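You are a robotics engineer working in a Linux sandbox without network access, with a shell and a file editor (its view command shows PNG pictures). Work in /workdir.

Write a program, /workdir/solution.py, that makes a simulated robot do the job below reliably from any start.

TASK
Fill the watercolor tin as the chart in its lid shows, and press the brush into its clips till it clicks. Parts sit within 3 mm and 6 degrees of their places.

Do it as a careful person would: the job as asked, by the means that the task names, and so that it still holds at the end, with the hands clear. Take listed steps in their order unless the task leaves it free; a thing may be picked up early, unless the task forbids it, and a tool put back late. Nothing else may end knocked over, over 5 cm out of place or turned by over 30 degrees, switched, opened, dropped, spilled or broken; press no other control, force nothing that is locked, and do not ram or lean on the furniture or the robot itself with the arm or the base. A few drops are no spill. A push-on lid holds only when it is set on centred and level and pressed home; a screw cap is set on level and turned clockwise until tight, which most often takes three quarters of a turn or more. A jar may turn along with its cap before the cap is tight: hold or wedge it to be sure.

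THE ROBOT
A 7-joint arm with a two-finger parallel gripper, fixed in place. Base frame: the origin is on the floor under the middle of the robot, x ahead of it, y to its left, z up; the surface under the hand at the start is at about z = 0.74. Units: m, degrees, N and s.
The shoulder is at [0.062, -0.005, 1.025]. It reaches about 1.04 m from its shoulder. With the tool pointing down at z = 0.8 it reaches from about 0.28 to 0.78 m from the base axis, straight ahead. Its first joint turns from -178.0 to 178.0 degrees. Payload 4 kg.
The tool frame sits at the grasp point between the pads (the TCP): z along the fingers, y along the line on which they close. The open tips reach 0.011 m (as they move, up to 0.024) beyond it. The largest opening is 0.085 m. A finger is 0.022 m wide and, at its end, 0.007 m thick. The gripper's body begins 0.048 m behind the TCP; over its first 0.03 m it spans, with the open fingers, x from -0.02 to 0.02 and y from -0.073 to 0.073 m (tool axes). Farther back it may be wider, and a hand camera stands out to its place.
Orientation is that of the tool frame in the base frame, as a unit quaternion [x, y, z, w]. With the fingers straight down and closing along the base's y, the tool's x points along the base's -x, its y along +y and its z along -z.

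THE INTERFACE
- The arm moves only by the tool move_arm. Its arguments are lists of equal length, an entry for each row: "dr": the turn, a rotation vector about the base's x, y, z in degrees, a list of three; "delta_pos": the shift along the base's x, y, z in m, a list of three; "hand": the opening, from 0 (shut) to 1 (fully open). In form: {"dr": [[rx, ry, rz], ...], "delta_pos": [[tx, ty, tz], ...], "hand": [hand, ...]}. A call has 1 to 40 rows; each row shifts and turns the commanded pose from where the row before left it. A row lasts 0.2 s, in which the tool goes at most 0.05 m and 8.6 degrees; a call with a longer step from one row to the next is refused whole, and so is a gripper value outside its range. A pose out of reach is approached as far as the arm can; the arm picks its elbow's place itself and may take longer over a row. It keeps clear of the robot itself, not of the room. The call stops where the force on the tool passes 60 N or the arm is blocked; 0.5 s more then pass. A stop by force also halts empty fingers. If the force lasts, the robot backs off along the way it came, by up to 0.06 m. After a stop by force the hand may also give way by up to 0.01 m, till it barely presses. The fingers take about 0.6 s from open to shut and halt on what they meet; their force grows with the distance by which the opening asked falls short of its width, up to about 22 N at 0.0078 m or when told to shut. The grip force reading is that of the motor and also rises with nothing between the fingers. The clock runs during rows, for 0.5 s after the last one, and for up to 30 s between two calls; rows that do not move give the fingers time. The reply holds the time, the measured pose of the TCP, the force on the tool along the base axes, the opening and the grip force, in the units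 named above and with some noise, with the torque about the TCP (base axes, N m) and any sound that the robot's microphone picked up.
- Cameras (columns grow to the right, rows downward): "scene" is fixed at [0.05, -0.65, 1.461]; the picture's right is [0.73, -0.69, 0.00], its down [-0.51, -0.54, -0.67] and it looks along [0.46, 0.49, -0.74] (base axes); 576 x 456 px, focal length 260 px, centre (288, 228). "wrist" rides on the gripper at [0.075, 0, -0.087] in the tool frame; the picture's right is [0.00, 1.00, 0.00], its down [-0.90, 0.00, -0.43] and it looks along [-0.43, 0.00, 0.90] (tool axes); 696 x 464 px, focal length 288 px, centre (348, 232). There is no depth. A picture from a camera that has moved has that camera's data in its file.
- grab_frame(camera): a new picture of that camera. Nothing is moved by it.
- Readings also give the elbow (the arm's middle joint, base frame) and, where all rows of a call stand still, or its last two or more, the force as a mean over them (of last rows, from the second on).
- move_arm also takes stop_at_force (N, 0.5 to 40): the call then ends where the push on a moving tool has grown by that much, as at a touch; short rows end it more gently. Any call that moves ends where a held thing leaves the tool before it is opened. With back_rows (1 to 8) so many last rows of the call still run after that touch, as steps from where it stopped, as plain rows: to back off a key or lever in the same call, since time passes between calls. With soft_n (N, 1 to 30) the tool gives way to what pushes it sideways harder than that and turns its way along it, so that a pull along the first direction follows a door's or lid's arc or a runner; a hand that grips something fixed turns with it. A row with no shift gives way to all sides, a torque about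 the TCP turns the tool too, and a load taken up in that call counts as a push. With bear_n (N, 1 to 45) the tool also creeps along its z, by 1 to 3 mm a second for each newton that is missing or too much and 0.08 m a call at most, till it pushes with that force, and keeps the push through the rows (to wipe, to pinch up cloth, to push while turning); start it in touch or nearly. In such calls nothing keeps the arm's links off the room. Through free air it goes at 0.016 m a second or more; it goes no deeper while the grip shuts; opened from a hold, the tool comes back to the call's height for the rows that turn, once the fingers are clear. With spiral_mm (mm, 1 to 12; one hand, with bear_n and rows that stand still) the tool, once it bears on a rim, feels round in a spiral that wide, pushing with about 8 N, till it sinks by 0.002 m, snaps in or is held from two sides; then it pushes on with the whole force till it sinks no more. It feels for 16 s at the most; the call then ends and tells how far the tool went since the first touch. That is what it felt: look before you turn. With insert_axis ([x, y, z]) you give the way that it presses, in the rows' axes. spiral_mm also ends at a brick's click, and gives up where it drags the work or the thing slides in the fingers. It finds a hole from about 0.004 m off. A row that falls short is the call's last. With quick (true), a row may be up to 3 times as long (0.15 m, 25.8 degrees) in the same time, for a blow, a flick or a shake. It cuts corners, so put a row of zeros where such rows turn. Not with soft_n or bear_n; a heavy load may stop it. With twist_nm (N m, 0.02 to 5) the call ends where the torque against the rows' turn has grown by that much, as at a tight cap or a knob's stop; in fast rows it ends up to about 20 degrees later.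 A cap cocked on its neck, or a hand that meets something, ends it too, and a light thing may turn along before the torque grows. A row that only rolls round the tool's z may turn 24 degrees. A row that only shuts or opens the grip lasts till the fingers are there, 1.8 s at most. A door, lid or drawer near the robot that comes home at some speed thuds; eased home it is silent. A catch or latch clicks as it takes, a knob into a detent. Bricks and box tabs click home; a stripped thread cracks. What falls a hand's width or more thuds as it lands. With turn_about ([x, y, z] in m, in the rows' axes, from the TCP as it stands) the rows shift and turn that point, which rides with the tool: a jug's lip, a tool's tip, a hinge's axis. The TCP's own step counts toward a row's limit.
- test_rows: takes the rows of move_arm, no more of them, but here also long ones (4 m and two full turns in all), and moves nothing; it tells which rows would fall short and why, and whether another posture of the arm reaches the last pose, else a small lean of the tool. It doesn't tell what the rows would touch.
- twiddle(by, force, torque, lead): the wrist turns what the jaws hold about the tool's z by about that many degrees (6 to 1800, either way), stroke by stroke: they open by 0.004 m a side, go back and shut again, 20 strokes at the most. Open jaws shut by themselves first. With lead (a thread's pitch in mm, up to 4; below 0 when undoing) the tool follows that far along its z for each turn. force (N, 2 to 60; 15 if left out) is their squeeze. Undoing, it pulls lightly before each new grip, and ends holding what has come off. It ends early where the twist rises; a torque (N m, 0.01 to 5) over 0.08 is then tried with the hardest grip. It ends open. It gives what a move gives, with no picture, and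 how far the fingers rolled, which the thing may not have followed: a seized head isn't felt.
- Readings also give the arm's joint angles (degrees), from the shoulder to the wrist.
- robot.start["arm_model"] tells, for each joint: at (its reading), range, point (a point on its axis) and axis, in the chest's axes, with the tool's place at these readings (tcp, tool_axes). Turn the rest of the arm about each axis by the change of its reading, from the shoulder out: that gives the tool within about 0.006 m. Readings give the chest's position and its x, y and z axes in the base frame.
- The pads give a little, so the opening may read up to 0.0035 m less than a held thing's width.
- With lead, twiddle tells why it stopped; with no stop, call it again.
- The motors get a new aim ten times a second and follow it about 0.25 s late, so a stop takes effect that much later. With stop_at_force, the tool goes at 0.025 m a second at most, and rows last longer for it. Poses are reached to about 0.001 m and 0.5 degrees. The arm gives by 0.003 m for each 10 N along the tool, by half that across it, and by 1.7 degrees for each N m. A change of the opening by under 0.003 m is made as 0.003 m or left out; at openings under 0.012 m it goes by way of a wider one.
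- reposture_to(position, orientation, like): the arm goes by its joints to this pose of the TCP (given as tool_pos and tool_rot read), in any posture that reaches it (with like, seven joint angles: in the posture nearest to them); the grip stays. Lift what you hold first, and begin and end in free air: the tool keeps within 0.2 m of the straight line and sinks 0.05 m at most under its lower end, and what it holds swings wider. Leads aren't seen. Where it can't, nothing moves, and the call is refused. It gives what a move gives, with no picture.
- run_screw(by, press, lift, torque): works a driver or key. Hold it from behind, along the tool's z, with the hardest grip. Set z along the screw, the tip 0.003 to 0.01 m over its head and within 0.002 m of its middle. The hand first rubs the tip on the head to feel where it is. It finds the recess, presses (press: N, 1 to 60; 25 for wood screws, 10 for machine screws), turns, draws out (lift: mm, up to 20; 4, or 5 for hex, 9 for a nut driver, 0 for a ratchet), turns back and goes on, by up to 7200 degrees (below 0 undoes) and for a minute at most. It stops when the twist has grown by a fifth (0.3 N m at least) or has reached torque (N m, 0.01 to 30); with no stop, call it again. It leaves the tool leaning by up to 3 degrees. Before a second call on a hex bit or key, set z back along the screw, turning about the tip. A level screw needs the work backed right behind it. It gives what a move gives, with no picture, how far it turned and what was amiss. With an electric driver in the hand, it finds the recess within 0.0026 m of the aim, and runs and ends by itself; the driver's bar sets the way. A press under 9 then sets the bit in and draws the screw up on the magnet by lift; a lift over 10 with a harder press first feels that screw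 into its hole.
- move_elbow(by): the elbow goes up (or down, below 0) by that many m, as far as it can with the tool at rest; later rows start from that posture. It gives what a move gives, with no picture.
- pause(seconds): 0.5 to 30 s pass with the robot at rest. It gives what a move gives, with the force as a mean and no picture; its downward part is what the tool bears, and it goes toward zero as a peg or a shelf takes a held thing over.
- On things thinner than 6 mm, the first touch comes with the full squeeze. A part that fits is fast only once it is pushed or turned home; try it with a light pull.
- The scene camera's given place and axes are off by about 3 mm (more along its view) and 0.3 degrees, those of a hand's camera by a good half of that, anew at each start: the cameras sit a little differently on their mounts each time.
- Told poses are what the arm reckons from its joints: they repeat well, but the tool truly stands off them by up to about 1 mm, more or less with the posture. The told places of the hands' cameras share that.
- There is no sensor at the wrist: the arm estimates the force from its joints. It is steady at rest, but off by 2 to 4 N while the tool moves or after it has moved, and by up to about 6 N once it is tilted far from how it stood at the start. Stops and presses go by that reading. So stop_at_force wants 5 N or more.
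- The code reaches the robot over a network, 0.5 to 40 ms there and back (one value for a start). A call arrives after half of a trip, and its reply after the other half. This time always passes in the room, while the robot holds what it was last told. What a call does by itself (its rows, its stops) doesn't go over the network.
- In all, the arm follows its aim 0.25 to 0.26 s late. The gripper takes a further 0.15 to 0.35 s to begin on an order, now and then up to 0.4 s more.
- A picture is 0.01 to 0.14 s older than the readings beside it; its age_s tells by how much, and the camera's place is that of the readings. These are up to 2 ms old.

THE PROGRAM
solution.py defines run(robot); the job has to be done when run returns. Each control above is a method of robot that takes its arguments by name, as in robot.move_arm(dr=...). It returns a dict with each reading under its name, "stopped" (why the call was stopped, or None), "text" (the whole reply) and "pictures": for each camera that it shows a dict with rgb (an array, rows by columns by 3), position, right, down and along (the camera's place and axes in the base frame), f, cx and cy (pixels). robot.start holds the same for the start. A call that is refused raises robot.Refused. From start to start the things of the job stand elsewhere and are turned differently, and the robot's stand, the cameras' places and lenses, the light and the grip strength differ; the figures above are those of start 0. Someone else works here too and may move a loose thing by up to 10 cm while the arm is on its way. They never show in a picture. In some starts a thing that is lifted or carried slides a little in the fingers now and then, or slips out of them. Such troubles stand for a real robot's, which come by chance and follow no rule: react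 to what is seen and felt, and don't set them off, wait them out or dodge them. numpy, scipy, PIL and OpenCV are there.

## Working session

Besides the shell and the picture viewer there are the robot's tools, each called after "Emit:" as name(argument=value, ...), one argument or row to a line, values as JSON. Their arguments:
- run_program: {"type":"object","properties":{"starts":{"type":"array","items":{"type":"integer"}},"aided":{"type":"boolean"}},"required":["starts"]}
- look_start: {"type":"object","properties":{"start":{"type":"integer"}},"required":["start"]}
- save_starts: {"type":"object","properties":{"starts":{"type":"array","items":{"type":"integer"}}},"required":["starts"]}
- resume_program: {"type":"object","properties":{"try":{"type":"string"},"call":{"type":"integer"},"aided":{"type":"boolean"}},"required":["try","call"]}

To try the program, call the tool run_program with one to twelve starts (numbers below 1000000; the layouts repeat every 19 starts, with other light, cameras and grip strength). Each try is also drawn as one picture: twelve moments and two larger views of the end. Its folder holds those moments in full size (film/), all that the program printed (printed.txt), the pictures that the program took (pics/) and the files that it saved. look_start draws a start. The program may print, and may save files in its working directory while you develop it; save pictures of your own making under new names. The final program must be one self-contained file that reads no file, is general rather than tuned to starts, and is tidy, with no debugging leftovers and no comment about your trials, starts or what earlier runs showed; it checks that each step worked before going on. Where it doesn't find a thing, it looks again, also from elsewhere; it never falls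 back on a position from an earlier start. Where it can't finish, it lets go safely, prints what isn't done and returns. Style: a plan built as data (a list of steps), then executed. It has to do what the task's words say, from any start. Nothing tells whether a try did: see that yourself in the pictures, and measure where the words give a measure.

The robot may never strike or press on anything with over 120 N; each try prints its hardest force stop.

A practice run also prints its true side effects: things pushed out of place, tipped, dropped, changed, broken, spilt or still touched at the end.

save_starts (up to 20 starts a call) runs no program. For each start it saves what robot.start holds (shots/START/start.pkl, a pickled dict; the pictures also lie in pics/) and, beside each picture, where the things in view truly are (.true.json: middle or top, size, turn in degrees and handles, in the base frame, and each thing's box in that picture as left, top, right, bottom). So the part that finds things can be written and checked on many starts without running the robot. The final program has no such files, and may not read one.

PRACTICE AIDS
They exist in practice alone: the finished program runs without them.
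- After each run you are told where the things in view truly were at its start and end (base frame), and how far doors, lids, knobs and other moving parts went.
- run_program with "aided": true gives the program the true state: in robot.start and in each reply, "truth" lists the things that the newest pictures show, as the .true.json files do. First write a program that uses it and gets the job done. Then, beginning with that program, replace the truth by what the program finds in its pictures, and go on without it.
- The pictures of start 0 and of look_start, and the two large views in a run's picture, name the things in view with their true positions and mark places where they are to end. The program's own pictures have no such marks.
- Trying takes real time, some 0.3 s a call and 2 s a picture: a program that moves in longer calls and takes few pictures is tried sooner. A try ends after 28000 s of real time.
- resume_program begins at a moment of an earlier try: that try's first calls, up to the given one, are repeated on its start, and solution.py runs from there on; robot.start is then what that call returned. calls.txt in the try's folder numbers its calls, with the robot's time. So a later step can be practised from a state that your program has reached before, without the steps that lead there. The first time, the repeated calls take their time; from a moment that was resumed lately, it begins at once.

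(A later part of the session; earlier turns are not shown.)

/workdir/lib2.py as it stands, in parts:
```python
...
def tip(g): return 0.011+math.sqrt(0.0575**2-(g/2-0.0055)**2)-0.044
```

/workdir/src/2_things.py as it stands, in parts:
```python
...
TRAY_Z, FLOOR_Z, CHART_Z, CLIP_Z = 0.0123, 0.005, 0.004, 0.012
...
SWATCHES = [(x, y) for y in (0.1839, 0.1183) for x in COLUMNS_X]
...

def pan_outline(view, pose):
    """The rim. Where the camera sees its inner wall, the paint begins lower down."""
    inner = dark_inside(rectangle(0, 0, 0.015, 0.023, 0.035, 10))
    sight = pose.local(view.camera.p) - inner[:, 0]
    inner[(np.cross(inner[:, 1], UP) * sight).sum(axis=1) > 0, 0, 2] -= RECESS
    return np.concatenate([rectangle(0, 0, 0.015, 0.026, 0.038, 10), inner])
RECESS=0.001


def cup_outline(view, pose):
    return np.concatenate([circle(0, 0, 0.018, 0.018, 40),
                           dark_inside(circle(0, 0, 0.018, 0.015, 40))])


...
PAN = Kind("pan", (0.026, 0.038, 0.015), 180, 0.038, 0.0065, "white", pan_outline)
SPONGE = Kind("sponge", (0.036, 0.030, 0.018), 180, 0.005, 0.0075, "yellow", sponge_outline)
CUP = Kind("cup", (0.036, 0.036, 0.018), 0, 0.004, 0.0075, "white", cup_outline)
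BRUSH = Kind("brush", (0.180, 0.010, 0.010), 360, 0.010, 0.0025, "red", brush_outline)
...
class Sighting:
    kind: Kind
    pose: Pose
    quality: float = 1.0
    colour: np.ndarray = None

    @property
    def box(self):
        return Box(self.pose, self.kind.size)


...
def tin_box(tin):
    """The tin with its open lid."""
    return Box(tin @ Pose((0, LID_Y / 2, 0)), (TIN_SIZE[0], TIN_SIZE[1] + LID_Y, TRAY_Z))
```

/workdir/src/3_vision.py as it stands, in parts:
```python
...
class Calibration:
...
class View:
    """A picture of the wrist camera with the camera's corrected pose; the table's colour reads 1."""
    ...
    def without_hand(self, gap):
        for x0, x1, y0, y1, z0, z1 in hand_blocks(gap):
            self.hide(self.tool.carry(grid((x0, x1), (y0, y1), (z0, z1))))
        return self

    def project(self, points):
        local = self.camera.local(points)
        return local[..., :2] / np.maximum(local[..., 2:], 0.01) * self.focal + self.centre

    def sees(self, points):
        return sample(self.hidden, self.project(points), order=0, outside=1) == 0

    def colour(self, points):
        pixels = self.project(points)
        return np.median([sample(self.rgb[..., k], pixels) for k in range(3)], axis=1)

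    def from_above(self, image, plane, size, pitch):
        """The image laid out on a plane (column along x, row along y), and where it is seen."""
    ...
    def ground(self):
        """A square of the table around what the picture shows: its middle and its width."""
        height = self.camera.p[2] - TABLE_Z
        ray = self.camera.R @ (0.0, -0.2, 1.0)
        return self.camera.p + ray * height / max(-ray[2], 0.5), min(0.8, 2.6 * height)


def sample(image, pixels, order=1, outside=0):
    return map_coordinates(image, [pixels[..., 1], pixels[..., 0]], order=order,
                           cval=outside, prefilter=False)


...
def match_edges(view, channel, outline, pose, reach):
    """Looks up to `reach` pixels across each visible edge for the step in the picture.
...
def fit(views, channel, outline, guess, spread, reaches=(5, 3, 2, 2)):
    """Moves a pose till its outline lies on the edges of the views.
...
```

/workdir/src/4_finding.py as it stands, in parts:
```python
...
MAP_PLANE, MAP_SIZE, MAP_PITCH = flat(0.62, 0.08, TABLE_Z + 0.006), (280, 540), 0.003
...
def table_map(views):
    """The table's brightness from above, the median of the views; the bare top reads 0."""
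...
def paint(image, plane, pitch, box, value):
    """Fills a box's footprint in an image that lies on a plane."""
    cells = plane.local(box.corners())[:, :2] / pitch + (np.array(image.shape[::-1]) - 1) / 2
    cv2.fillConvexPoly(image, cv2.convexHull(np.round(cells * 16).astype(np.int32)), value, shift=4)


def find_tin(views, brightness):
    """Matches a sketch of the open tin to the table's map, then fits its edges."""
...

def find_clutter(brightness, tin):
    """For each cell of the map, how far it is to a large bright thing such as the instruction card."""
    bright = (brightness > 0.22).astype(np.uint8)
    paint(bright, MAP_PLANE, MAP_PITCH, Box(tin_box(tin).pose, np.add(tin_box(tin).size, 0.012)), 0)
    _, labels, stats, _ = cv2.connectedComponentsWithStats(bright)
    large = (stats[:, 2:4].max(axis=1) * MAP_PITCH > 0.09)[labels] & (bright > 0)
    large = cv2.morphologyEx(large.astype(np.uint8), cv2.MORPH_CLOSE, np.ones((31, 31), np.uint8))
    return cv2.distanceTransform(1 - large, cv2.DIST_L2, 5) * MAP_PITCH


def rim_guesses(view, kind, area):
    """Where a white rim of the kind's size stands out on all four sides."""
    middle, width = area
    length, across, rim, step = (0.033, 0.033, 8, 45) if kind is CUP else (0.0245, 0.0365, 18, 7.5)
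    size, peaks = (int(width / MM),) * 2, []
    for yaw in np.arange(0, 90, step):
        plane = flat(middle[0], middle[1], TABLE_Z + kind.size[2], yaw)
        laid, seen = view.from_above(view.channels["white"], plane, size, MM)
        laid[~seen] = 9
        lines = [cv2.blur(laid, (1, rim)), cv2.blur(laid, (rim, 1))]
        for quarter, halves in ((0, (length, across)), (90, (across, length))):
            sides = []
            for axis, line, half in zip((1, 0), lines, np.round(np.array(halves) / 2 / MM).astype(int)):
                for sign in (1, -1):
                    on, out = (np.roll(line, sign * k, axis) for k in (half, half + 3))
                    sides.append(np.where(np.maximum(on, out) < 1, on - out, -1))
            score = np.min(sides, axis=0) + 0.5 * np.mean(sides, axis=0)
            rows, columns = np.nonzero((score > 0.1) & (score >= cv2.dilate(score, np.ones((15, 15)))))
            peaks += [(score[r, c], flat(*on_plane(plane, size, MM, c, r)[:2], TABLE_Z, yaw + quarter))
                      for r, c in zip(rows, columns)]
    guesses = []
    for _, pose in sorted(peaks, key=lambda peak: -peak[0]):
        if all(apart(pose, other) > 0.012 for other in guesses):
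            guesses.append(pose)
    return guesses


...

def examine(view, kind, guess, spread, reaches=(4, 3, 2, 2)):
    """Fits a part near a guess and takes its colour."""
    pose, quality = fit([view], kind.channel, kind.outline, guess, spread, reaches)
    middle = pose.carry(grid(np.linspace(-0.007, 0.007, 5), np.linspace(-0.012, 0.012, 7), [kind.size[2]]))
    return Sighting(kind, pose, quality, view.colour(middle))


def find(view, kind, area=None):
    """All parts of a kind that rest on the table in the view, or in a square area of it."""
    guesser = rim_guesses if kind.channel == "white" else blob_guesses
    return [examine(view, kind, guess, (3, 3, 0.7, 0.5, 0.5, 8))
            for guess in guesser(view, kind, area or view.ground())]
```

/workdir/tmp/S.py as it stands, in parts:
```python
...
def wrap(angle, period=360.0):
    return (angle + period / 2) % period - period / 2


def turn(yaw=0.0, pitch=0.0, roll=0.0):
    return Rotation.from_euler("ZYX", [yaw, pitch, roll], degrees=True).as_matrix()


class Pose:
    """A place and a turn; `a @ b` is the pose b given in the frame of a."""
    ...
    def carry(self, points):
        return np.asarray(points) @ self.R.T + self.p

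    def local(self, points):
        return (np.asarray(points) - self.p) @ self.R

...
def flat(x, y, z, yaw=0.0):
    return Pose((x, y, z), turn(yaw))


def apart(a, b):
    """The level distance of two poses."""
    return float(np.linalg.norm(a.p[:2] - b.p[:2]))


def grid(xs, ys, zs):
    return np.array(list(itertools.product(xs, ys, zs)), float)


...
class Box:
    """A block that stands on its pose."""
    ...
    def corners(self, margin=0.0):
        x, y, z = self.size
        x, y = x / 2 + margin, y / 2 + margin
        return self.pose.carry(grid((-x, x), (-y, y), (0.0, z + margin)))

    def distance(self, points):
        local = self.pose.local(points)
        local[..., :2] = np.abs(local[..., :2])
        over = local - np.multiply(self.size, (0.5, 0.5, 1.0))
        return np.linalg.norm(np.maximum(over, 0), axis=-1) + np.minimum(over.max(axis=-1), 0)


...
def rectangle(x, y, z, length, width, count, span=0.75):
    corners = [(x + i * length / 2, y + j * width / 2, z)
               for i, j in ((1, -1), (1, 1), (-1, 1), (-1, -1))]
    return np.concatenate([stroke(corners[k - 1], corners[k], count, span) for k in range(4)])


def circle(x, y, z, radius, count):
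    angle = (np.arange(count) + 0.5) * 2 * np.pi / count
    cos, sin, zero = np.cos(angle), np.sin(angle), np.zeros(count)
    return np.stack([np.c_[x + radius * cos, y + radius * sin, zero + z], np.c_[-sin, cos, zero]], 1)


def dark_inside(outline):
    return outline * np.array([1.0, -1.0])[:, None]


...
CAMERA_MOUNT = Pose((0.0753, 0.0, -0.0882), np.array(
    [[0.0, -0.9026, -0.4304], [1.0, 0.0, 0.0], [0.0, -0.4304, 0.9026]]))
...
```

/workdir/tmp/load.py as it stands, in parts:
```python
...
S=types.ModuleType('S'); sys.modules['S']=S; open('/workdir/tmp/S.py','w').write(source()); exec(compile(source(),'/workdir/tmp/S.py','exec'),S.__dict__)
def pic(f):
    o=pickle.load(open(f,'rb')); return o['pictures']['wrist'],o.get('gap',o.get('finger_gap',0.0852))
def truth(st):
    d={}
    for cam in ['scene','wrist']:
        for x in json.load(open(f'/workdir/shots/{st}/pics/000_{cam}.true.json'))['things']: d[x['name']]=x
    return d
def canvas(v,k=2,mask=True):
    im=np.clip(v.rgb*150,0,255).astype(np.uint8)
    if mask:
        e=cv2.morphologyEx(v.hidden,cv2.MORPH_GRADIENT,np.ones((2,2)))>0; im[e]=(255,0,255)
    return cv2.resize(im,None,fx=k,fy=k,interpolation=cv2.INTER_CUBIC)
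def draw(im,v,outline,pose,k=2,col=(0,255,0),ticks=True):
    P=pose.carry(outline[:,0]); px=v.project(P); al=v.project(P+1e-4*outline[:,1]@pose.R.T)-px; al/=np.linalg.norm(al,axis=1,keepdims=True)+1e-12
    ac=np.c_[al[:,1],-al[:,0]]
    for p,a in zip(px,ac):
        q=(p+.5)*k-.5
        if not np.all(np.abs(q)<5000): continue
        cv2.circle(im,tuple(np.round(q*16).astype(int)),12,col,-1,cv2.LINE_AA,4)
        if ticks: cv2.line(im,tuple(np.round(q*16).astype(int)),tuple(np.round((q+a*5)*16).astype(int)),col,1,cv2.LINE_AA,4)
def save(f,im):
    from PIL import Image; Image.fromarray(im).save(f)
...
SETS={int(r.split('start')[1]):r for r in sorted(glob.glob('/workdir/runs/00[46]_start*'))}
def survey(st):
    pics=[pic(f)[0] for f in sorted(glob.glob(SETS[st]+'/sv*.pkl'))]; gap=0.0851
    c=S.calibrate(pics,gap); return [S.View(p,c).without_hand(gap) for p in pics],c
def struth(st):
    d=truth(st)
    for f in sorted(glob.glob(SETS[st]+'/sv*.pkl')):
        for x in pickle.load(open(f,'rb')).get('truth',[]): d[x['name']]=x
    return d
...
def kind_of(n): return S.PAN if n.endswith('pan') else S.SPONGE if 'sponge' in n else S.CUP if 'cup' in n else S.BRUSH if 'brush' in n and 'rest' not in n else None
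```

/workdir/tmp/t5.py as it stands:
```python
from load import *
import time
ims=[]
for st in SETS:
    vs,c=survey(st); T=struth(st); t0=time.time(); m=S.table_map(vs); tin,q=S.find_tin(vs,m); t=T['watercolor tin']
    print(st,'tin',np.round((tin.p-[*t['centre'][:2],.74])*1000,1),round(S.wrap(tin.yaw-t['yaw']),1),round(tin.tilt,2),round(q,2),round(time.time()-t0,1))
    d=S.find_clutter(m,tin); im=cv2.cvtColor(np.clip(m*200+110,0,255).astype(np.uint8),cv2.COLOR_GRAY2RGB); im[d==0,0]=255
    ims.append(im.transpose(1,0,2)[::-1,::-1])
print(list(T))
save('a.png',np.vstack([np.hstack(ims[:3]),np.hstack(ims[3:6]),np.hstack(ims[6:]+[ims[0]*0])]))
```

View /workdir/tmp/a.png

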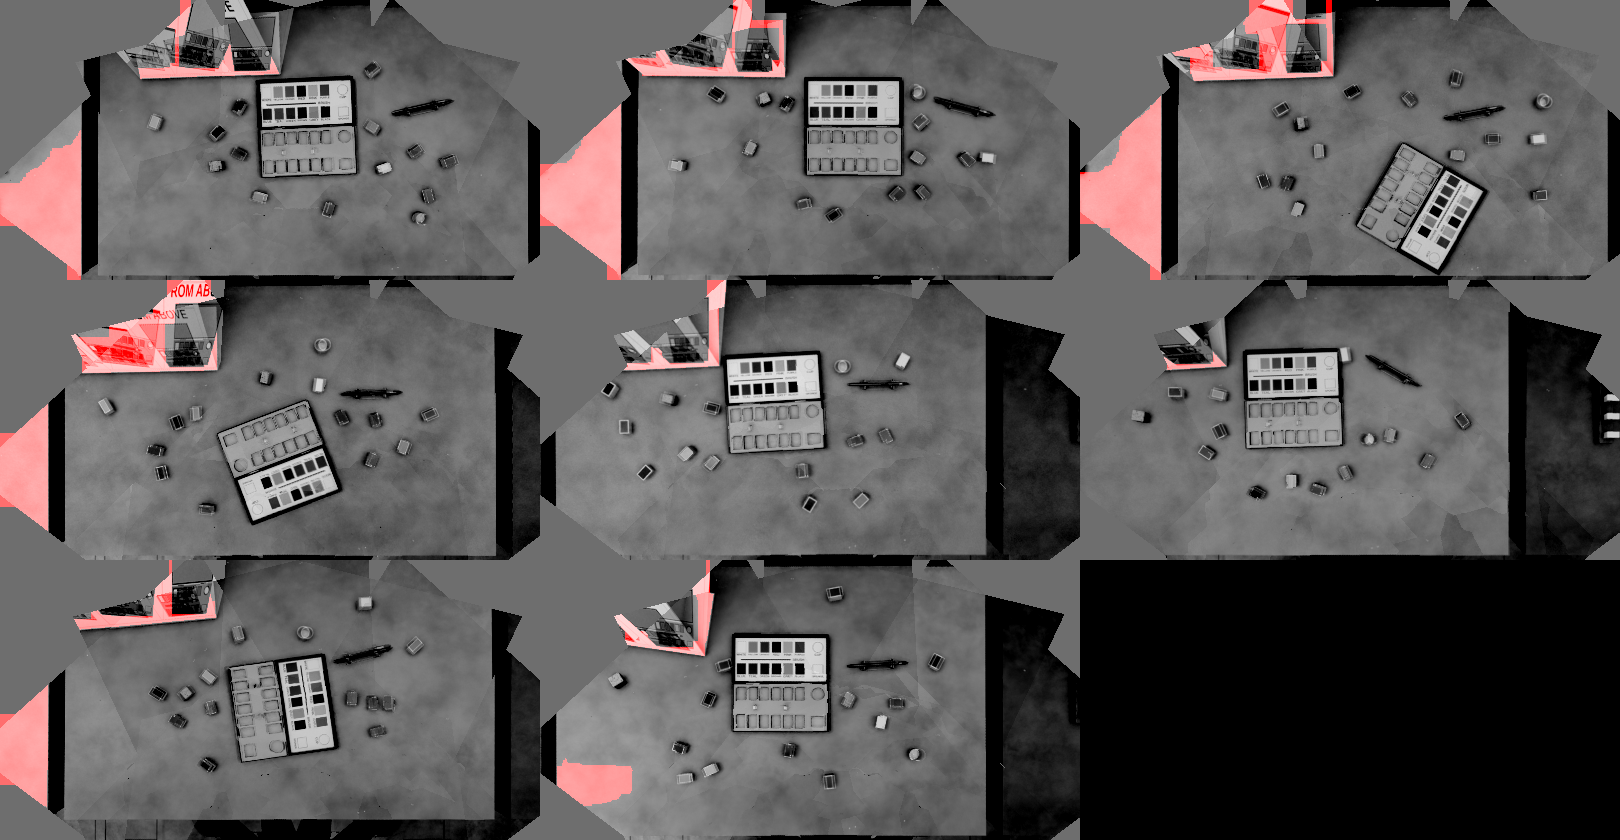

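```bash
cd /workdir; python3 - <<'EOF'
f='/workdir/src/4_finding.py'; s=open(f).read()
a=s.index('def find_clutter'); b=s.index('def rim_guesses')
s=s[:a]+'''def find_card(brightness, tin):
    """For each cell of the map, its distance to the white instruction card or to what lies behind it."""
    levels = np.clip(brightness * 100 + 128, 0, 255).astype(np.uint8)
    lid = tin_box(tin)
    paint(levels, MAP_PLANE, MAP_PITCH, Box(lid.pose, np.add(lid.size, 0.012)), 118)
    bright = (levels > cv2.medianBlur(levels, 41) + 14.0) & (brightness > 0.1)
    _, labels, stats, _ = cv2.connectedComponentsWithStats(bright.astype(np.uint8))
    wide = bright & (stats[labels, cv2.CC_STAT_HEIGHT] * MAP_PITCH > 0.1)
    wide[:, :MAP_SIZE[0] // 2] = False
    behind = np.maximum.accumulate(wide, axis=1)
    return cv2.distanceTransform((~behind).astype(np.uint8), cv2.DIST_L2, 5) * MAP_PITCH


'''+s[b:]
open(f,'w').write(s)
EOF
cd tmp; sed -i 's/find_clutter/find_card/' t5.py; python3 t5.py >/dev/null; cat > t6.py <<'EOF'
from load import *
import time,sys
R=[]
for st in SETS:
    vs,c=survey(st); T=struth(st); t0=time.time()
    seen={n:0 for n in T if kind_of(n)}
    for iv,v in enumerate(vs):
        for k in (S.PAN,S.CUP,S.SPONGE,S.BRUSH):
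            for s in S.find(v,k):
                n=min(T,key=lambda n:np.hypot(*(s.pose.p[:2]-T[n]['centre'][:2]))); t=T[n]; e=(s.pose.p[:2]-t['centre'][:2])*1000
                ey=S.wrap(s.pose.yaw-t['yaw'],k.symmetry) if k.symmetry else 0
                ok=kind_of(n) is k and np.hypot(*e)<6 and abs(ey)<8
                R.append((st,iv,k.name,n,ok,s.quality,e,ey,s.pose.p,s.colour))
    print(st,time.time()-t0)
pickle.dump(R,open('det.pkl','wb'))
for k in ('pan','cup','sponge','brush'):
    g=[r for r in R if r[2]==k and r[4]]; b=[r for r in R if r[2]==k and not r[4]]
    print(k,len(g),'good q',np.round(np.percentile([r[5] for r in g],[0,5,25,50,100]),2),'err',np.round(np.std([r[6] for r in g],0),2),np.round(np.std([r[7] for r in g]),2),len(b),'bad q',np.round(sorted([r[5] for r in b])[::-1][:12],2))
EOF
python3 t6.py
```

```text
0 11.475526571273804
1 8.583046913146973
12 8.512348890304565
16 10.929065465927124Traceback (most recent call last):
  File "/workdir/tmp/t6.py", line 11, in <module>
    ey=S.wrap(s.pose.yaw-t['yaw'],k.symmetry) if k.symmetry else 0
                         ~^^^^^^^
KeyError: 'yaw'
```

View /workdir/tmp/a.png

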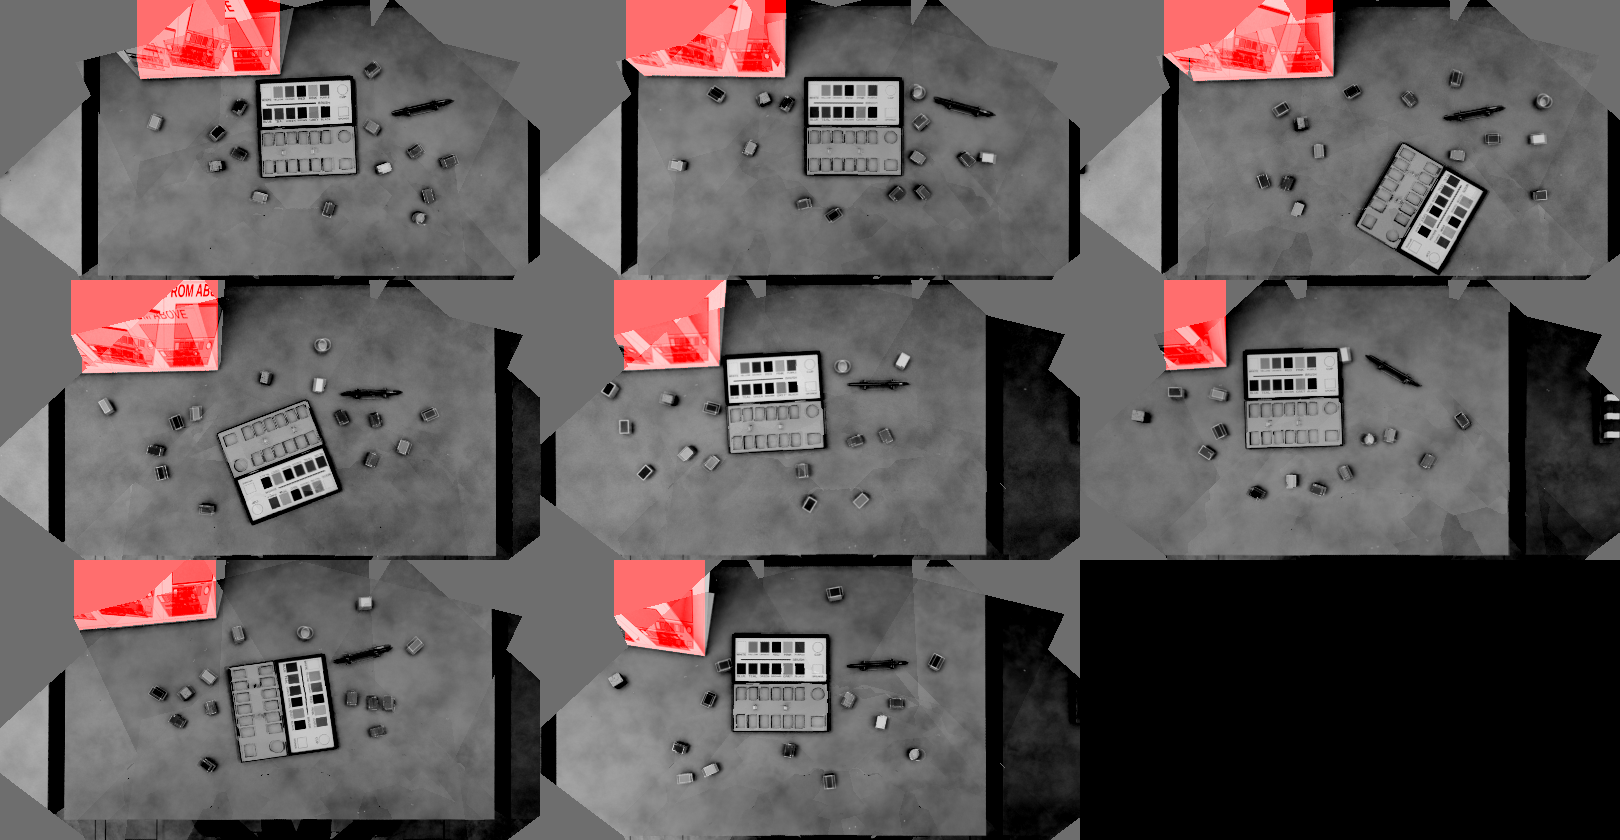

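```bash
cd /workdir/tmp; sed -i "s/t\['yaw'\],k.sym/t.get('yaw',0),k.sym/" t6.py; python3 t6.py
```

```text
0 13.111723899841309
1 9.830119848251343
12 9.469805240631104
16 10.391703367233276
2 8.295339107513428
4 8.362361192703247
7 10.548600196838379
9 11.114123106002808
pan 223 good q [0.34 0.49 0.75 0.75 1.  ] err [1.21 1.33] 0.84 6660 bad q [0.75 0.74 0.72 0.7  0.7  0.68 0.68 0.68 0.66 0.65 0.65 0.64]
cup 19 good q [0.7  0.79 0.95 0.99 1.  ] err [1.29 1.1 ] 0.0 5339 bad q [0.62 0.59 0.59 0.57 0.57 0.57 0.55 0.55 0.52 0.52 0.52 0.52]
sponge 14 good q [0.71 0.74 0.79 0.91 1.  ] err [1.11 0.84] 2.52 76 bad q [0.59 0.59 0.51 0.5  0.47 0.47 0.46 0.46 0.44 0.44 0.44 0.42]
brush 14 good q [0.83 0.9  0.97 1.   1.  ] err [0.95 1.46] 0.3 18 bad q [1.   0.97 0.93 0.93 0.93 0.93 0.93 0.93 0.9  0.9  0.9  0.87]
```

```bash
cd /workdir; python3 - <<'EOF'
f='/workdir/src/4_finding.py'; s=open(f).read()
s=s.replace("score = np.min(sides, axis=0) + 0.5 * np.mean(sides, axis=0)","score = np.min(sides, axis=0)")
s=s.replace("(score > 0.1)","(score > 0.04)")
s=s.replace('''    for _, pose in sorted(peaks, key=lambda peak: -peak[0]):
        if all(apart(pose, other) > 0.012 for other in guesses):
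''','''    for _, pose in sorted(peaks, key=lambda peak: -peak[0]):
        if all(apart(pose, other) > 0.012 for other in guesses):
            pose.score=_
''')
open(f,'w').write(s)
EOF
cd tmp; cat > t7.py <<'EOF'
from load import *
import time,sys
R=[];M=[]
for st in SETS:
    vs,c=survey(st); T=struth(st); t0=time.time()
    for iv,v in enumerate(vs):
        for k in (S.PAN,S.CUP):
            got=set()
            for g in S.rim_guesses(v,k,v.ground()):
                n=min(T,key=lambda n:np.hypot(*(g.p[:2]-T[n]['centre'][:2]))); t=T[n]; e=(g.p[:2]-t['centre'][:2])*1000
                ey=S.wrap(g.yaw-t.get('yaw',0),k.symmetry) if k.symmetry else 0
                ok=kind_of(n) is k and np.hypot(*e)<6 and abs(ey)<12
                R.append((st,iv,k.name,n,ok,g.score,g.p))
                if ok: got.add(n)
            for n,t in T.items():
                if kind_of(n) is k and n not in got and v.sees(S.Box(S.flat(*t['centre'][:2],.74,t.get('yaw',0)),k.size).corners(0.005)).all(): M.append((st,iv,n,np.round(v.project(np.array(t['centre'])))))
    print(st,time.time()-t0)
for k in ('pan','cup'):
    g=[r for r in R if r[2]==k and r[4]]; b=[r for r in R if r[2]==k and not r[4]]
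    print(k,len(g),'good',np.round(np.percentile([r[5] for r in g],[0,2,5,25,50,100]),2),len(b),'bad',np.round(np.percentile([r[5] for r in b],[50,75,90,99,100]),2))
print(M)
EOF
python3 t7.py
```

```text
0 2.5925493240356445
1 2.3627874851226807
12 2.383143186569214
16 2.5005738735198975
2 2.3125414848327637
4 2.340219736099243
7 2.377903461456299
9 2.4000799655914307
pan 220 good [0.04 0.13 0.16 0.23 0.29 0.66] 2515 bad [0.08 0.11 0.15 0.25 0.47]
cup 19 good [0.22 0.23 0.23 0.28 0.34 0.46] 1638 bad [0.09 0.13 0.2  0.34 0.43]
[(2, 0, 'blue watercolor pan', array([651., 279.])), (7, 2, 'red watercolor pan', array([ 84., 294.]))]
```

```bash
cd /workdir; sed -i 's/(score > 0.04)/(score > 0.1)/; /pose.score=_/d' src/4_finding.py; cd tmp; cat > t8.py <<'EOF'
from load import *
ims=[]
for st,fs in ((2,['006_start2/sv1','006_start2/sv5']),(7,['006_start7/sv5']),(0,['005_start0/redpan_a','005_start0/smallcup_a','005_start0/yellowsponge_a'])):
    vs,c=survey(st); T=struth(st)
    for f in fs:
        p,g=pic(f'/workdir/runs/{f}.pkl'); v=S.View(p,c).without_hand(g)
        for k in (S.PAN,S.CUP,S.SPONGE):
          for s in S.find(v,k):
            n=min(T,key=lambda n:np.hypot(*(s.pose.p[:2]-T[n]['centre'][:2])))
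            if kind_of(n) is not k or s.quality<0.4: continue
            o=k.outline(v,s.pose); m=S.match_edges(v,k.channel,o,s.pose,2)
            px=v.project(s.pose.p+[0,0,.01]); z=int(v.camera.local(s.pose.p)[2]*30)
            im=canvas(v,z,False); draw(im,v,o,s.pose,z,ticks=False)
            e=((m[2]-v.project(s.pose.carry(m[0])))*m[1]).sum(1)
            for q,fo,ee in zip(m[2],m[3],e):
                if fo: cv2.circle(im,tuple(np.round((q+.5)*z-.5).astype(int)),2,(255,0,255) if abs(ee)<.9 else (0,0,255),-1)
            cr=cv2.getRectSubPix(im,(260,260),tuple(float(x) for x in px*z)); cv2.putText(cr,f'{n[:6]} {s.quality:.2f}',(3,20),0,.7,(255,255,0),2); ims.append(cr)
while len(ims)%7: ims.append(ims[0]*0)
save('a.png',np.vstack([np.hstack(ims[k:k+7]) for k in range(0,len(ims),7)]))
EOF
python3 t8.py
```

```text
(no output)
```

View /workdir/tmp/a.png

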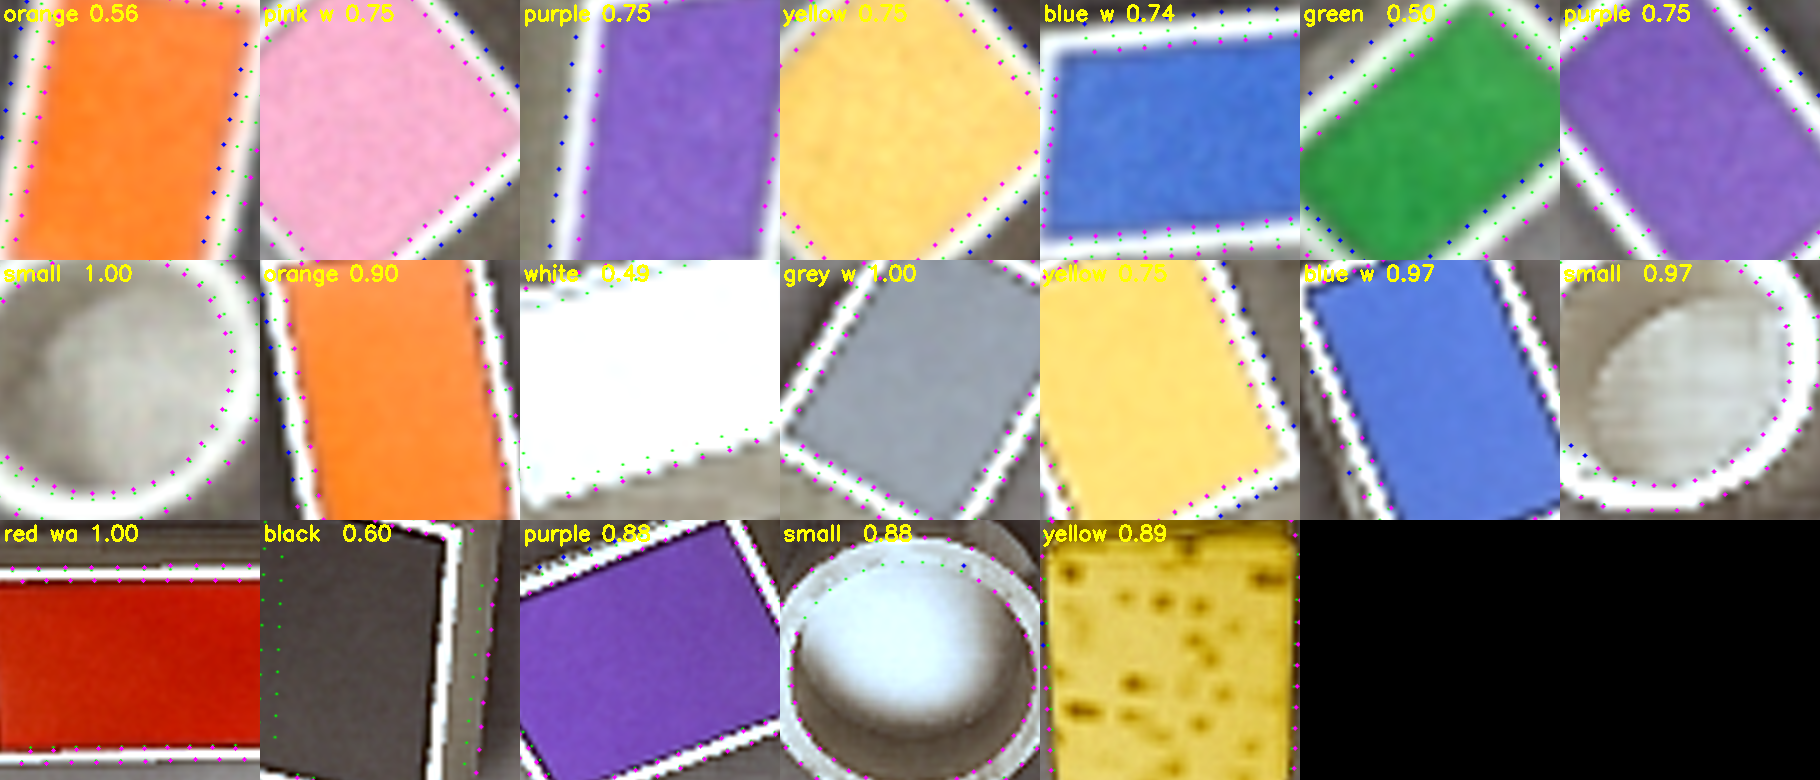

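```bash
cd /workdir; python3 - <<'EOF'
f='/workdir/src/2_things.py'; s=open(f).read()
a=s.index('def pan_outline'); b=s.index('def cup_outline')
s=s[:a]+'''def pan_outline(view, pose):
    """The rim, which blur widens. Where its inner wall is seen, the paint begins lower down."""
    camera = pose.local(view.camera.p)
    rim = max(0.0015, WIDEN * np.linalg.norm(camera) / view.focal)
    inner = dark_inside(rectangle(0, 0, 0.015, 0.0245 - rim, 0.0365 - rim, 10))
    inner[(np.cross(inner[:, 1], UP) * (camera - inner[:, 0])).sum(axis=1) > 0, 0, 2] -= RECESS
    return np.concatenate([rectangle(0, 0, 0.015, 0.0245 + rim, 0.0365 + rim, 10), inner])
RECESS=0.0
WIDEN=2.5


'''+s[b:]
open(f,'w').write(s)
f='/workdir/src/4_finding.py'; s=open(f).read()
a=s.index('            sides = []'); b=s.index('            peaks += ')
s=s[:a]+'''            steps, ridges = [], []
            for axis, line, half in zip((1, 0), lines, np.round(np.array(halves) / 2 / MM).astype(int)):
                for sign in (1, -1):
                    within, on, near, far = (np.roll(line, sign * (half + k), axis) for k in (-3, 0, 3, 6))
                    steps.append(np.where(on < 1, on - np.maximum(near, np.minimum(far, 1) - 0.1), -1))
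                    ridges.append(np.clip(on - within, 0, 0.3))
            step = np.min(steps, axis=0)
            score = np.where(step > 0.1, step + np.mean(ridges, axis=0), 0).astype(np.float32)
            rows, columns = np.nonzero((score > 0) & (score >= cv2.dilate(score, np.ones((15, 15)))))
'''+s[b:]
s=s.replace("rim, step = (0.033","rim, stride = (0.033").replace("np.arange(0, 90, step)","np.arange(0, 90, stride)")
s=s.replace('''    return Sighting(kind, pose, quality, view.colour(middle))''','''    s = Sighting(kind, pose, quality, view.colour(middle))
    s.even = np.std(sample(view.channels["white"], view.project(middle)))
    return s''')
open(f,'w').write(s)
EOF
cd tmp; sed -i 's/s.pose.p,s.colour))/s.pose.p,s.colour,s.even,tin_d(s)))/; s/^    seen=.*/    t=T["watercolor tin"]; tin=S.flat(*t["centre"][:2],.74,t["yaw"]); tin_d=lambda s: S.tin_box(tin).distance(s.pose.p)/' t6.py; cat >> t6.py <<'EOF'
for k in ('pan','cup','sponge'):
    g=[r for r in R if r[2]==k and r[4]]; b=[r for r in R if r[2]==k and not r[4]]
    print(k,'even good',np.round(np.percentile([r[10] for r in g],[0,50,90,100]),3))
    for r in sorted(b,key=lambda r:-r[5])[:14]: print('  ',r[0],r[1],r[3][:12],round(r[5],2),np.round(r[6]),np.round(r[8],2),np.round(r[10],3),round(r[11],3))
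    for r in sorted(g,key=lambda r:r[5])[:8]: print('  G',r[0],r[1],r[3][:12],round(r[5],2),np.round(r[6]),np.round(r[8],2),np.round(r[10],3),round(r[11],3))
EOF
python3 t6.py
```

```text
0 5.139269113540649
1 4.424471855163574
12 4.150975704193115
16 4.339702844619751
2 4.57634711265564
4 4.072948455810547
7 4.448484420776367
9 4.980666160583496
pan 214 good q [0.45 0.5  0.88 1.   1.  ] err [1.1  1.06] 0.35 719 bad q [0.75 0.72 0.72 0.69 0.66 0.66 0.61 0.6  0.57 0.57 0.57 0.57]
cup 19 good q [0.7  0.79 0.95 0.99 1.  ] err [1.29 1.11] 0.0 529 bad q [0.56 0.54 0.54 0.52 0.49 0.48 0.45 0.42 0.42 0.42 0.41 0.41]
sponge 14 good q [0.71 0.74 0.79 0.91 1.  ] err [1.11 0.84] 2.52 76 bad q [0.59 0.59 0.51 0.5  0.47 0.47 0.46 0.46 0.44 0.44 0.44 0.42]
brush 14 good q [0.83 0.9  0.97 1.   1.  ] err [0.95 1.46] 0.3 18 bad q [1.   0.97 0.93 0.93 0.93 0.93 0.93 0.93 0.9  0.9  0.9  0.87]
pan even good [0.003 0.017 0.037 0.083]
   0 7 brown waterc 0.75 [188. 124.] [0.91 0.3  0.74] 0.241 0.211
   0 7 brown waterc 0.72 [193. 146.] [0.91 0.32 0.74] 0.289 0.232
   0 7 brown waterc 0.72 [182. 102.] [0.9  0.27 0.74] 0.408 0.188
   16 7 yellow water 0.69 [196.  36.] [0.83 0.34 0.74] 0.19 0.273
   0 7 pink waterco 0.66 [184.   9.] [0.85 0.43 0.74] 0.145 0.32
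   16 6 yellow water 0.66 [176.  74.] [0.81 0.38 0.74] 0.224 0.272
   2 7 yellow lifti 0.61 [166. -57.] [0.85 0.44 0.74] 0.279 0.113
   2 7 yellow lifti 0.6 [165. -18.] [0.85 0.48 0.74] 0.315 0.149
   0 6 brown waterc 0.57 [110. -39.] [0.83 0.13 0.74] 0.482 0.035
   16 7 yellow water 0.57 [195.  50.] [0.83 0.35 0.74] 0.354 0.278
   16 7 yellow water 0.57 [184.  50.] [0.82 0.35 0.74] 0.396 0.268
   9 4 green waterc 0.57 [-161. -425.] [ 0.57 -0.72  0.74] 0.253 0.749
   16 7 yellow water 0.56 [196.  11.] [0.83 0.31 0.74] 0.297 0.265
   0 6 brown waterc 0.55 [110. -14.] [0.83 0.16 0.74] 0.46 0.052
  G 12 5 white waterc 0.45 [-1.  1.] [ 0.62 -0.48  0.74] 0.006 0.215
  G 12 4 white waterc 0.49 [-0.  1.] [ 0.62 -0.48  0.74] 0.005 0.215
  G 16 5 white waterc 0.49 [-1.  1.] [ 0.72 -0.07  0.74] 0.006 0.054
  G 0 2 white waterc 0.5 [ 0. -0.] [ 0.54 -0.26  0.74] 0.005 0.08
  G 0 3 grey waterco 0.5 [1. 1.] [ 0.66 -0.23  0.74] 0.009 0.052
  G 0 3 white waterc 0.5 [0. 1.] [ 0.54 -0.26  0.74] 0.005 0.079
  G 1 4 white waterc 0.5 [ 0. -2.] [ 0.57 -0.45  0.74] 0.003 0.255
  G 1 5 white waterc 0.5 [-1. -3.] [ 0.57 -0.45  0.74] 0.004 0.256
cup even good [0.106 0.15  0.226 0.3  ]
   0 7 brown waterc 0.56 [136. 114.] [0.85 0.29 0.74] 0.327 0.179
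   0 6 brown waterc 0.54 [151. -32.] [0.87 0.14 0.74] 0.265 0.075
   0 7 brown waterc 0.54 [143. 143.] [0.86 0.31 0.74] 0.177 0.209
   12 7 teal waterco 0.53 [181. 106.] [0.89 0.39 0.74] 0.161 0.545
   0 7 brown waterc 0.49 [140. 128.] [0.86 0.3  0.74] 0.237 0.194
   9 7 teal waterco 0.47 [107. 154.] [0.83 0.49 0.74] 0.255 0.178
   16 7 yellow water 0.45 [198.  54.] [0.84 0.35 0.74] 0.396 0.282
   16 6 yellow lifti 0.42 [-2. -1.] [0.74 0.09 0.74] 0.06 0.1
   16 6 yellow water 0.42 [149.  10.] [0.79 0.31 0.74] 0.289 0.22
   16 7 yellow water 0.42 [148.  27.] [0.79 0.33 0.74] 0.172 0.226
   0 2 yellow lifti 0.41 [-4. -1.] [0.54 0.24 0.74] 0.098 0.13
   7 5 grey waterco 0.41 [0. 4.] [ 0.78 -0.35  0.74] 0.11 0.27
   9 7 teal waterco 0.41 [115. 169.] [0.84 0.5  0.74] 0.327 0.194
   0 6 brown waterc 0.4 [125. -33.] [0.84 0.14 0.74] 0.283 0.051
  G 4 2 small mixing 0.7 [0. 0.] [0.56 0.02 0.74] 0.224 0.08
  G 4 1 small mixing 0.8 [-0.  0.] [0.56 0.02 0.74] 0.135 0.08
  G 4 3 small mixing 0.85 [-0.  1.] [0.56 0.02 0.74] 0.205 0.079
  G 9 3 small mixing 0.86 [-1. -0.] [ 0.46 -0.23  0.74] 0.15 0.267
  G 12 5 small mixing 0.95 [-1.  1.] [ 0.73 -0.5   0.74] 0.214 0.31
  G 4 0 small mixing 0.95 [ 1. -1.] [0.56 0.02 0.74] 0.199 0.081
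  G 1 4 small mixing 0.96 [ 2. -0.] [ 0.76 -0.24  0.74] 0.163 0.049
  G 7 5 small mixing 0.97 [-2.  2.] [ 0.82 -0.02  0.74] 0.136 0.065
sponge even good [0.042 0.06  0.072 0.076]
   7 6 yellow lifti 0.59 [-2.  1.] [0.64 0.33 0.74] 0.065 0.135
   2 7 yellow lifti 0.59 [1. 1.] [0.68 0.5  0.74] 0.035 0.17
   9 7 yellow lifti 0.51 [-3. -3.] [0.67 0.65 0.74] 0.043 0.339
   12 7 yellow lifti 0.5 [-3.  2.] [0.66 0.23 0.74] 0.046 0.293
   16 6 yellow lifti 0.47 [-2.  2.] [0.74 0.09 0.74] 0.044 0.101
   0 2 yellow lifti 0.47 [-4. -0.] [0.54 0.24 0.74] 0.054 0.131
   7 6 yellow lifti 0.46 [-2. -1.] [0.64 0.33 0.74] 0.037 0.132
   2 7 yellow lifti 0.46 [-1. -1.] [0.68 0.5  0.74] 0.03 0.168
   0 1 yellow lifti 0.44 [1. 2.] [0.54 0.24 0.74] 0.045 0.133
   2 7 yellow lifti 0.44 [ 1. -0.] [0.68 0.5  0.74] 0.035 0.169
   7 7 yellow lifti 0.44 [-6.  1.] [0.64 0.33 0.74] 0.046 0.135
   16 6 yellow lifti 0.42 [0. 0.] [0.75 0.09 0.74] 0.057 0.103
   12 0 yellow lifti 0.4 [-12.  -2.] [0.66 0.23 0.74] 0.134 0.284
   9 7 yellow lifti 0.4 [-2. -1.] [0.67 0.65 0.74] 0.051 0.341
  G 16 5 yellow lifti 0.71 [-1.  1.] [0.74 0.09 0.74] 0.076 0.102
  G 16 6 yellow lifti 0.75 [0. 1.] [0.75 0.09 0.74] 0.06 0.103
  G 0 1 yellow lifti 0.78 [-0.  1.] [0.54 0.24 0.74] 0.063 0.133
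  G 12 6 yellow lifti 0.78 [-1.  1.] [0.67 0.23 0.74] 0.074 0.293
  G 7 7 yellow lifti 0.82 [-2. -0.] [0.64 0.33 0.74] 0.048 0.133
  G 2 6 yellow lifti 0.86 [-0.  2.] [0.68 0.5  0.74] 0.042 0.171
  G 0 2 yellow lifti 0.91 [-1.  2.] [0.54 0.24 0.74] 0.054 0.133
  G 9 7 yellow lifti 0.91 [-1.  1.] [0.68 0.65 0.74] 0.065 0.343
```

```bash
cd /workdir; python3 - <<'EOF'
f='/workdir/src/4_finding.py'; s=open(f).read()
a=s.index('def examine')
s=s[:a]+'''def examine(view, kind, guess, spread, reaches=(4, 3, 2, 2)):
    """Fits a part near a guess and takes its colour."""
    pose, quality = fit([view], kind.channel, kind.outline, guess, spread, reaches)
    top = pose.carry(grid(np.linspace(-0.008, 0.008, 5), np.linspace(-0.013, 0.013, 7), [kind.size[2]]))
    return Sighting(kind, pose, quality, view.colour(top), np.std(view.read("white", top)))


def plausible(view, seen):
    """A pan is filled with even paint, and a brush has brown bristles at its tip."""
    if seen.kind is PAN:
        return seen.quality > 0.4 and seen.mottle < 0.11
    if seen.kind is BRUSH:
        bristles = seen.pose.carry(grid(np.linspace(0.070, 0.082, 7), [0], [0.005]))
        return seen.quality > 0.6 and np.median(view.read("yellow", bristles)) > 0.1
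    return seen.quality > 0.6


def distinct(sightings):
    """The best sighting of each spot."""
    kept = []
    for seen in sorted(sightings, key=lambda s: -s.quality):
        if all(apart(seen.pose, other.pose) > 0.02 for other in kept):
            kept.append(seen)
    return kept


def find_parts(view, wanted, area=None):
    """The parts that rest on the table at the spots for which `wanted` holds."""
    sightings = []
    for kind in (PAN, CUP, SPONGE, BRUSH):
        guesser = rim_guesses if kind.channel == "white" else blob_guesses
        sightings += [examine(view, kind, guess, (3, 3, 0.7, 0.5, 0.5, 8))
                      for guess in guesser(view, kind, area or view.ground()) if wanted(guess.p)]
    return distinct([seen for seen in sightings if plausible(view, seen)])


def read_chart(views, tin):
    """The colours of the swatches, or None if one of them is in no view."""
    colours = []
    for x, y in SWATCHES:
        patch = tin.carry(grid(np.linspace(-0.008, 0.008, 5) + x, np.linspace(-0.01, 0.01, 5) + y, [CHART_Z]))
        readings = [view.colour(patch) for view in views if view.sees(patch).all()]
        if not readings:
            return None
        colours.append(np.median(readings, axis=0))
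    return colours
'''
open(f,'w').write(s)
f='/workdir/src/3_vision.py'; s=open(f).read()
s=s.replace('''    def colour(self''','''    def read(self, channel, points):
        return sample(self.channels[channel], self.project(points))

    def colour(self''')
open(f,'w').write(s)
f='/workdir/src/2_things.py'; s=open(f).read()
s=s.replace('''    colour: np.ndarray = None
''','''    colour: np.ndarray = None
    mottle: float = 0.0
''')
open(f,'w').write(s)
EOF
cd tmp; cat > t9.py <<'EOF'
from load import *
import time,sys
names='white yellow orange red pink purple blue teal green brown grey black'.split()
C=[]
for st in SETS:
    vs,c=survey(st); T=struth(st); t0=time.time(); m=S.table_map(vs); tin,q=S.find_tin(vs,m); card=S.find_card(m,tin)
    def wanted(p):
        cell=S.MAP_PLANE.local(p)[:2]/S.MAP_PITCH+(np.array(S.MAP_SIZE)-1)/2
        return S.tin_box(tin).distance(p)>0 and S.sample(card,cell[None])[0]>0.01
    al=[s for v in vs for s in S.find_parts(v,wanted)]; ch=S.read_chart(vs,tin)
    D=S.distinct(al); got=set(); bad=[]
    for s in al:
        n=min(T,key=lambda n:np.hypot(*(s.pose.p[:2]-T[n]['centre'][:2]))); t=T[n]; e=(s.pose.p[:2]-t['centre'][:2])*1000; k=s.kind
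        ey=S.wrap(s.pose.yaw-t.get('yaw',0),k.symmetry) if k.symmetry else 0
        ok=kind_of(n) is k and np.hypot(*e)<6 and abs(ey)<8
        if ok: 
            got.add(n)
            if k is S.PAN: C.append((st,names.index(n.split()[0]),s.colour,ch))
        else: bad.append((k.name,n,np.round(e),round(ey),round(s.quality,2),round(s.mottle,2),np.round(s.colour,2),any(s is d for d in D)))
    print(st,round(time.time()-t0,1),len(al),len(D),'missing',[n for n in T if kind_of(n) and n not in got],bad)
    if st in (0,2):
        for i,n in enumerate(names): print('  ',n,np.round(ch[i],2),*[np.round(x[2],2) for x in C if x[0]==st and x[1]==i])
pickle.dump(C,open('col.pkl','wb'))
EOF
python3 t9.py
```

```text
0 4.7 35 15 missing [] []
   white [1.61 1.83 2.01] [1.49 1.68 1.84] [1.62 1.83 2.02]
   yellow [1.64 1.5  0.9 ] [1.7  1.76 1.32] [1.65 1.46 0.85] [1.61 1.45 0.9 ]
   orange [1.65 0.96 0.44] [1.62 0.84 0.22] [1.66 0.86 0.23]
   red [1.52 0.23 0.  ] [1.7  0.35 0.02] [1.49 0.54 0.4 ] [1.54 0.51 0.33] [1.41 0.45 0.26]
   pink [1.63 1.16 1.5 ] [1.56 1.16 1.45] [1.7  1.26 1.6 ]
   purple [0.79 0.45 1.29] [0.86 0.61 1.27] [0.98 0.75 1.42] [0.87 0.62 1.27]
   blue [0.24 0.64 1.48] [0.43 0.74 1.51] [0.64 0.89 1.62]
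   teal [0.34 1.34 1.39] [0.36 1.24 1.26]
   green [0.43 1.11 0.46] [0.6  1.17 0.64] [0.67 1.26 0.71]
   brown [0.96 0.5  0.1 ] [1.03 0.56 0.16] [0.89 0.49 0.17] [0.96 0.49 0.06]
   grey [1.05 1.12 1.22] [0.94 1.   1.09] [1.   1.06 1.15] [1.11 1.18 1.27]
   black [0.34 0.26 0.24] [0.28 0.21 0.2 ] [0.49 0.43 0.41]
1 4.3 32 14 missing ['yellow lifting sponge'] []
12 4.2 34 15 missing [] []
16 4.1 33 15 missing [] []
2 4.2 31 14 missing ['red watercolor pan', 'watercolor brush'] [('brush', 'brush rest', array([1., 0.]), 0, 1.0, np.float32(0.19), array([0.66, 0.81, 0.85], dtype=float32), True), ('brush', 'brush rest', array([ 1., -0.]), 0, 0.97, np.float32(0.21), array([0.76, 0.94, 0.97], dtype=float32), False)]
   white [1.9  1.98 1.98] [1.76 1.83 1.83] [1.76 1.83 1.83] [1.95 2.03 2.02]
   yellow [1.96 1.61 0.64] [1.96 1.69 1.01] [1.73 1.46 0.79] [1.95 1.63 0.84]
   orange [1.96 0.94 0.11] [2.03 1.2  0.72] [1.76 0.91 0.34] [1.75 0.96 0.5 ]
   red [1.66 0.14 0.01]
   pink [1.91 1.19 1.5 ] [1.66 1.18 1.38] [2.01 1.4  1.66] [1.91 1.37 1.6 ]
   purple [0.8  0.48 1.36] [0.92 0.69 1.36] [0.91 0.68 1.31] [0.89 0.61 1.39] [0.9  0.68 1.31]
   blue [0.14 0.69 1.51] [0.52 0.81 1.44] [0.5  0.79 1.39] [0.31 0.76 1.52]
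   teal [0.17 1.41 1.42] [0.46 1.42 1.42]
   green [0.25 1.14 0.49] [0.37 1.04 0.49]
   brown [0.92 0.48 0.2 ] [1.12 0.72 0.51] [0.98 0.55 0.29]
   grey [1.07 1.16 1.25] [1.   1.07 1.14]
   black [0.3  0.24 0.24] [0.58 0.55 0.54]
4 4.2 33 14 missing ['yellow lifting sponge'] []
7 4.1 28 14 missing ['purple watercolor pan'] []
9 4.4 34 15 missing [] []
```

```bash
cd /workdir; cat >> src/4_finding.py <<'EOF'


def mismatch(colour, swatch):
    """How unlike a swatch a pan's paint is, allowing for its gloss and for the light."""
    gloss, light = np.meshgrid(np.linspace(0, 0.7, 8), np.linspace(0.88, 1.12, 5))
    looks = light[..., None] * (np.power(swatch, 2.2) + gloss[..., None] ** 2.2) ** (1 / 2.2)
    return float(np.linalg.norm(looks - colour, axis=-1).min())
EOF
cd tmp; cat > t10.py <<'EOF'
from load import *
C=pickle.load(open('col.pkl','rb')); names='white yellow orange red pink purple blue teal green brown grey black'.split()
R=[]
for st,i,c,ch in C:
    d=np.array([S.mismatch(c,s) for s in ch]); o=np.delete(np.arange(12),i); j=o[d[o].argmin()]
    R.append((d[j]-d[i],d[i],st,names[i],names[j],np.round(c,2)))
for r in sorted(R,key=lambda r:r[0])[:8]: print(r)
print(np.percentile([r[1] for r in R],[50,90,100]))
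# coverage
def tool(r,az,tilt,z=1.07):
    R=S.turn(az,-tilt,180); a=np.radians(az); return S.Pose(np.array([0.06+r*np.cos(a),r*np.sin(a),z])-R@S.CAMERA_MOUNT.p,R)
def view(t):
    c=t@S.CAMERA_MOUNT
    return S.View(dict(right=c.R[:,0],down=c.R[:,1],along=c.R[:,2],position=c.p,f=288,cx=348,cy=232,rgb=np.zeros((464,696,3))),S.Calibration(S.Pose(),np.ones(3))).without_hand(.085)
ims=[]
for V in ([(0.5,a,5) for a in(45,15,-15,-45)]+[(0.59,a,35) for a in(-42,-14,14,42)],
          [(0.5,a,12) for a in(48,16,-16,-48)]+[(0.59,a,42) for a in(-48,-24,0,24,48)],
          [(0.48,a,5) for a in(45,15,-15,-45)]+[(0.56,a,22) for a in(-42,-14,14,42)]+[(0.62,a,42) for a in(45,22,0,-22,-45)]):
    n=0
    for a in V:
        v=view(tool(*a)); _,s=v.from_above(v.channels['white'],S.MAP_PLANE,S.MAP_SIZE,S.MAP_PITCH)
        n=n+cv2.erode(s.astype(np.uint8),cv2.getStructuringElement(2,(21,21)))
    im=np.array([(0,0,0),(255,0,0),(255,255,0),(0,200,0),(0,255,255)],np.uint8)[np.minimum(n,4)]
    for st in range(19):
        for nm,t in truth(st).items():
            if kind_of(nm): c=S.MAP_PLANE.local(t['centre'])[:2]/.003+(np.array(S.MAP_SIZE)-1)/2; cv2.circle(im,tuple(c.astype(int)),2,(255,255,255),-1)
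    ims.append(im.transpose(1,0,2)[::-1,::-1])
save('a.png',np.hstack(ims))
EOF
python3 t10.py
```

```text
(np.float64(0.12712251876851058), np.float64(0.13873683279368124), 7, 'yellow', 'orange', array([1.5 , 1.29, 0.66], dtype=float32))
(np.float64(0.13029327515713318), np.float64(0.2584512967252301), 12, 'orange', 'red', array([1.58, 0.79, 0.18], dtype=float32))
(np.float64(0.13506369175550254), np.float64(0.07610888741509828), 4, 'red', 'orange', array([1.5 , 0.66, 0.58], dtype=float32))
(np.float64(0.14191924014261456), np.float64(0.1741734411247388), 9, 'red', 'orange', array([1.77, 0.56, 0.3 ], dtype=float32))
(np.float64(0.14742786168991184), np.float64(0.17627701664189332), 7, 'yellow', 'orange', array([1.76, 1.51, 0.77], dtype=float32))
(np.float64(0.1510810638596653), np.float64(0.18269935909800072), 16, 'red', 'orange', array([1.89, 0.68, 0.54], dtype=float32))
(np.float64(0.15669204560629868), np.float64(0.13124402189170786), 4, 'orange', 'yellow', array([1.86, 1.25, 0.97], dtype=float32))
(np.float64(0.17000477135699293), np.float64(0.1495458461278132), 7, 'yellow', 'orange', array([1.76, 1.52, 0.81], dtype=float32))
[0.03585224 0.1081047  0.2584513 ]
```

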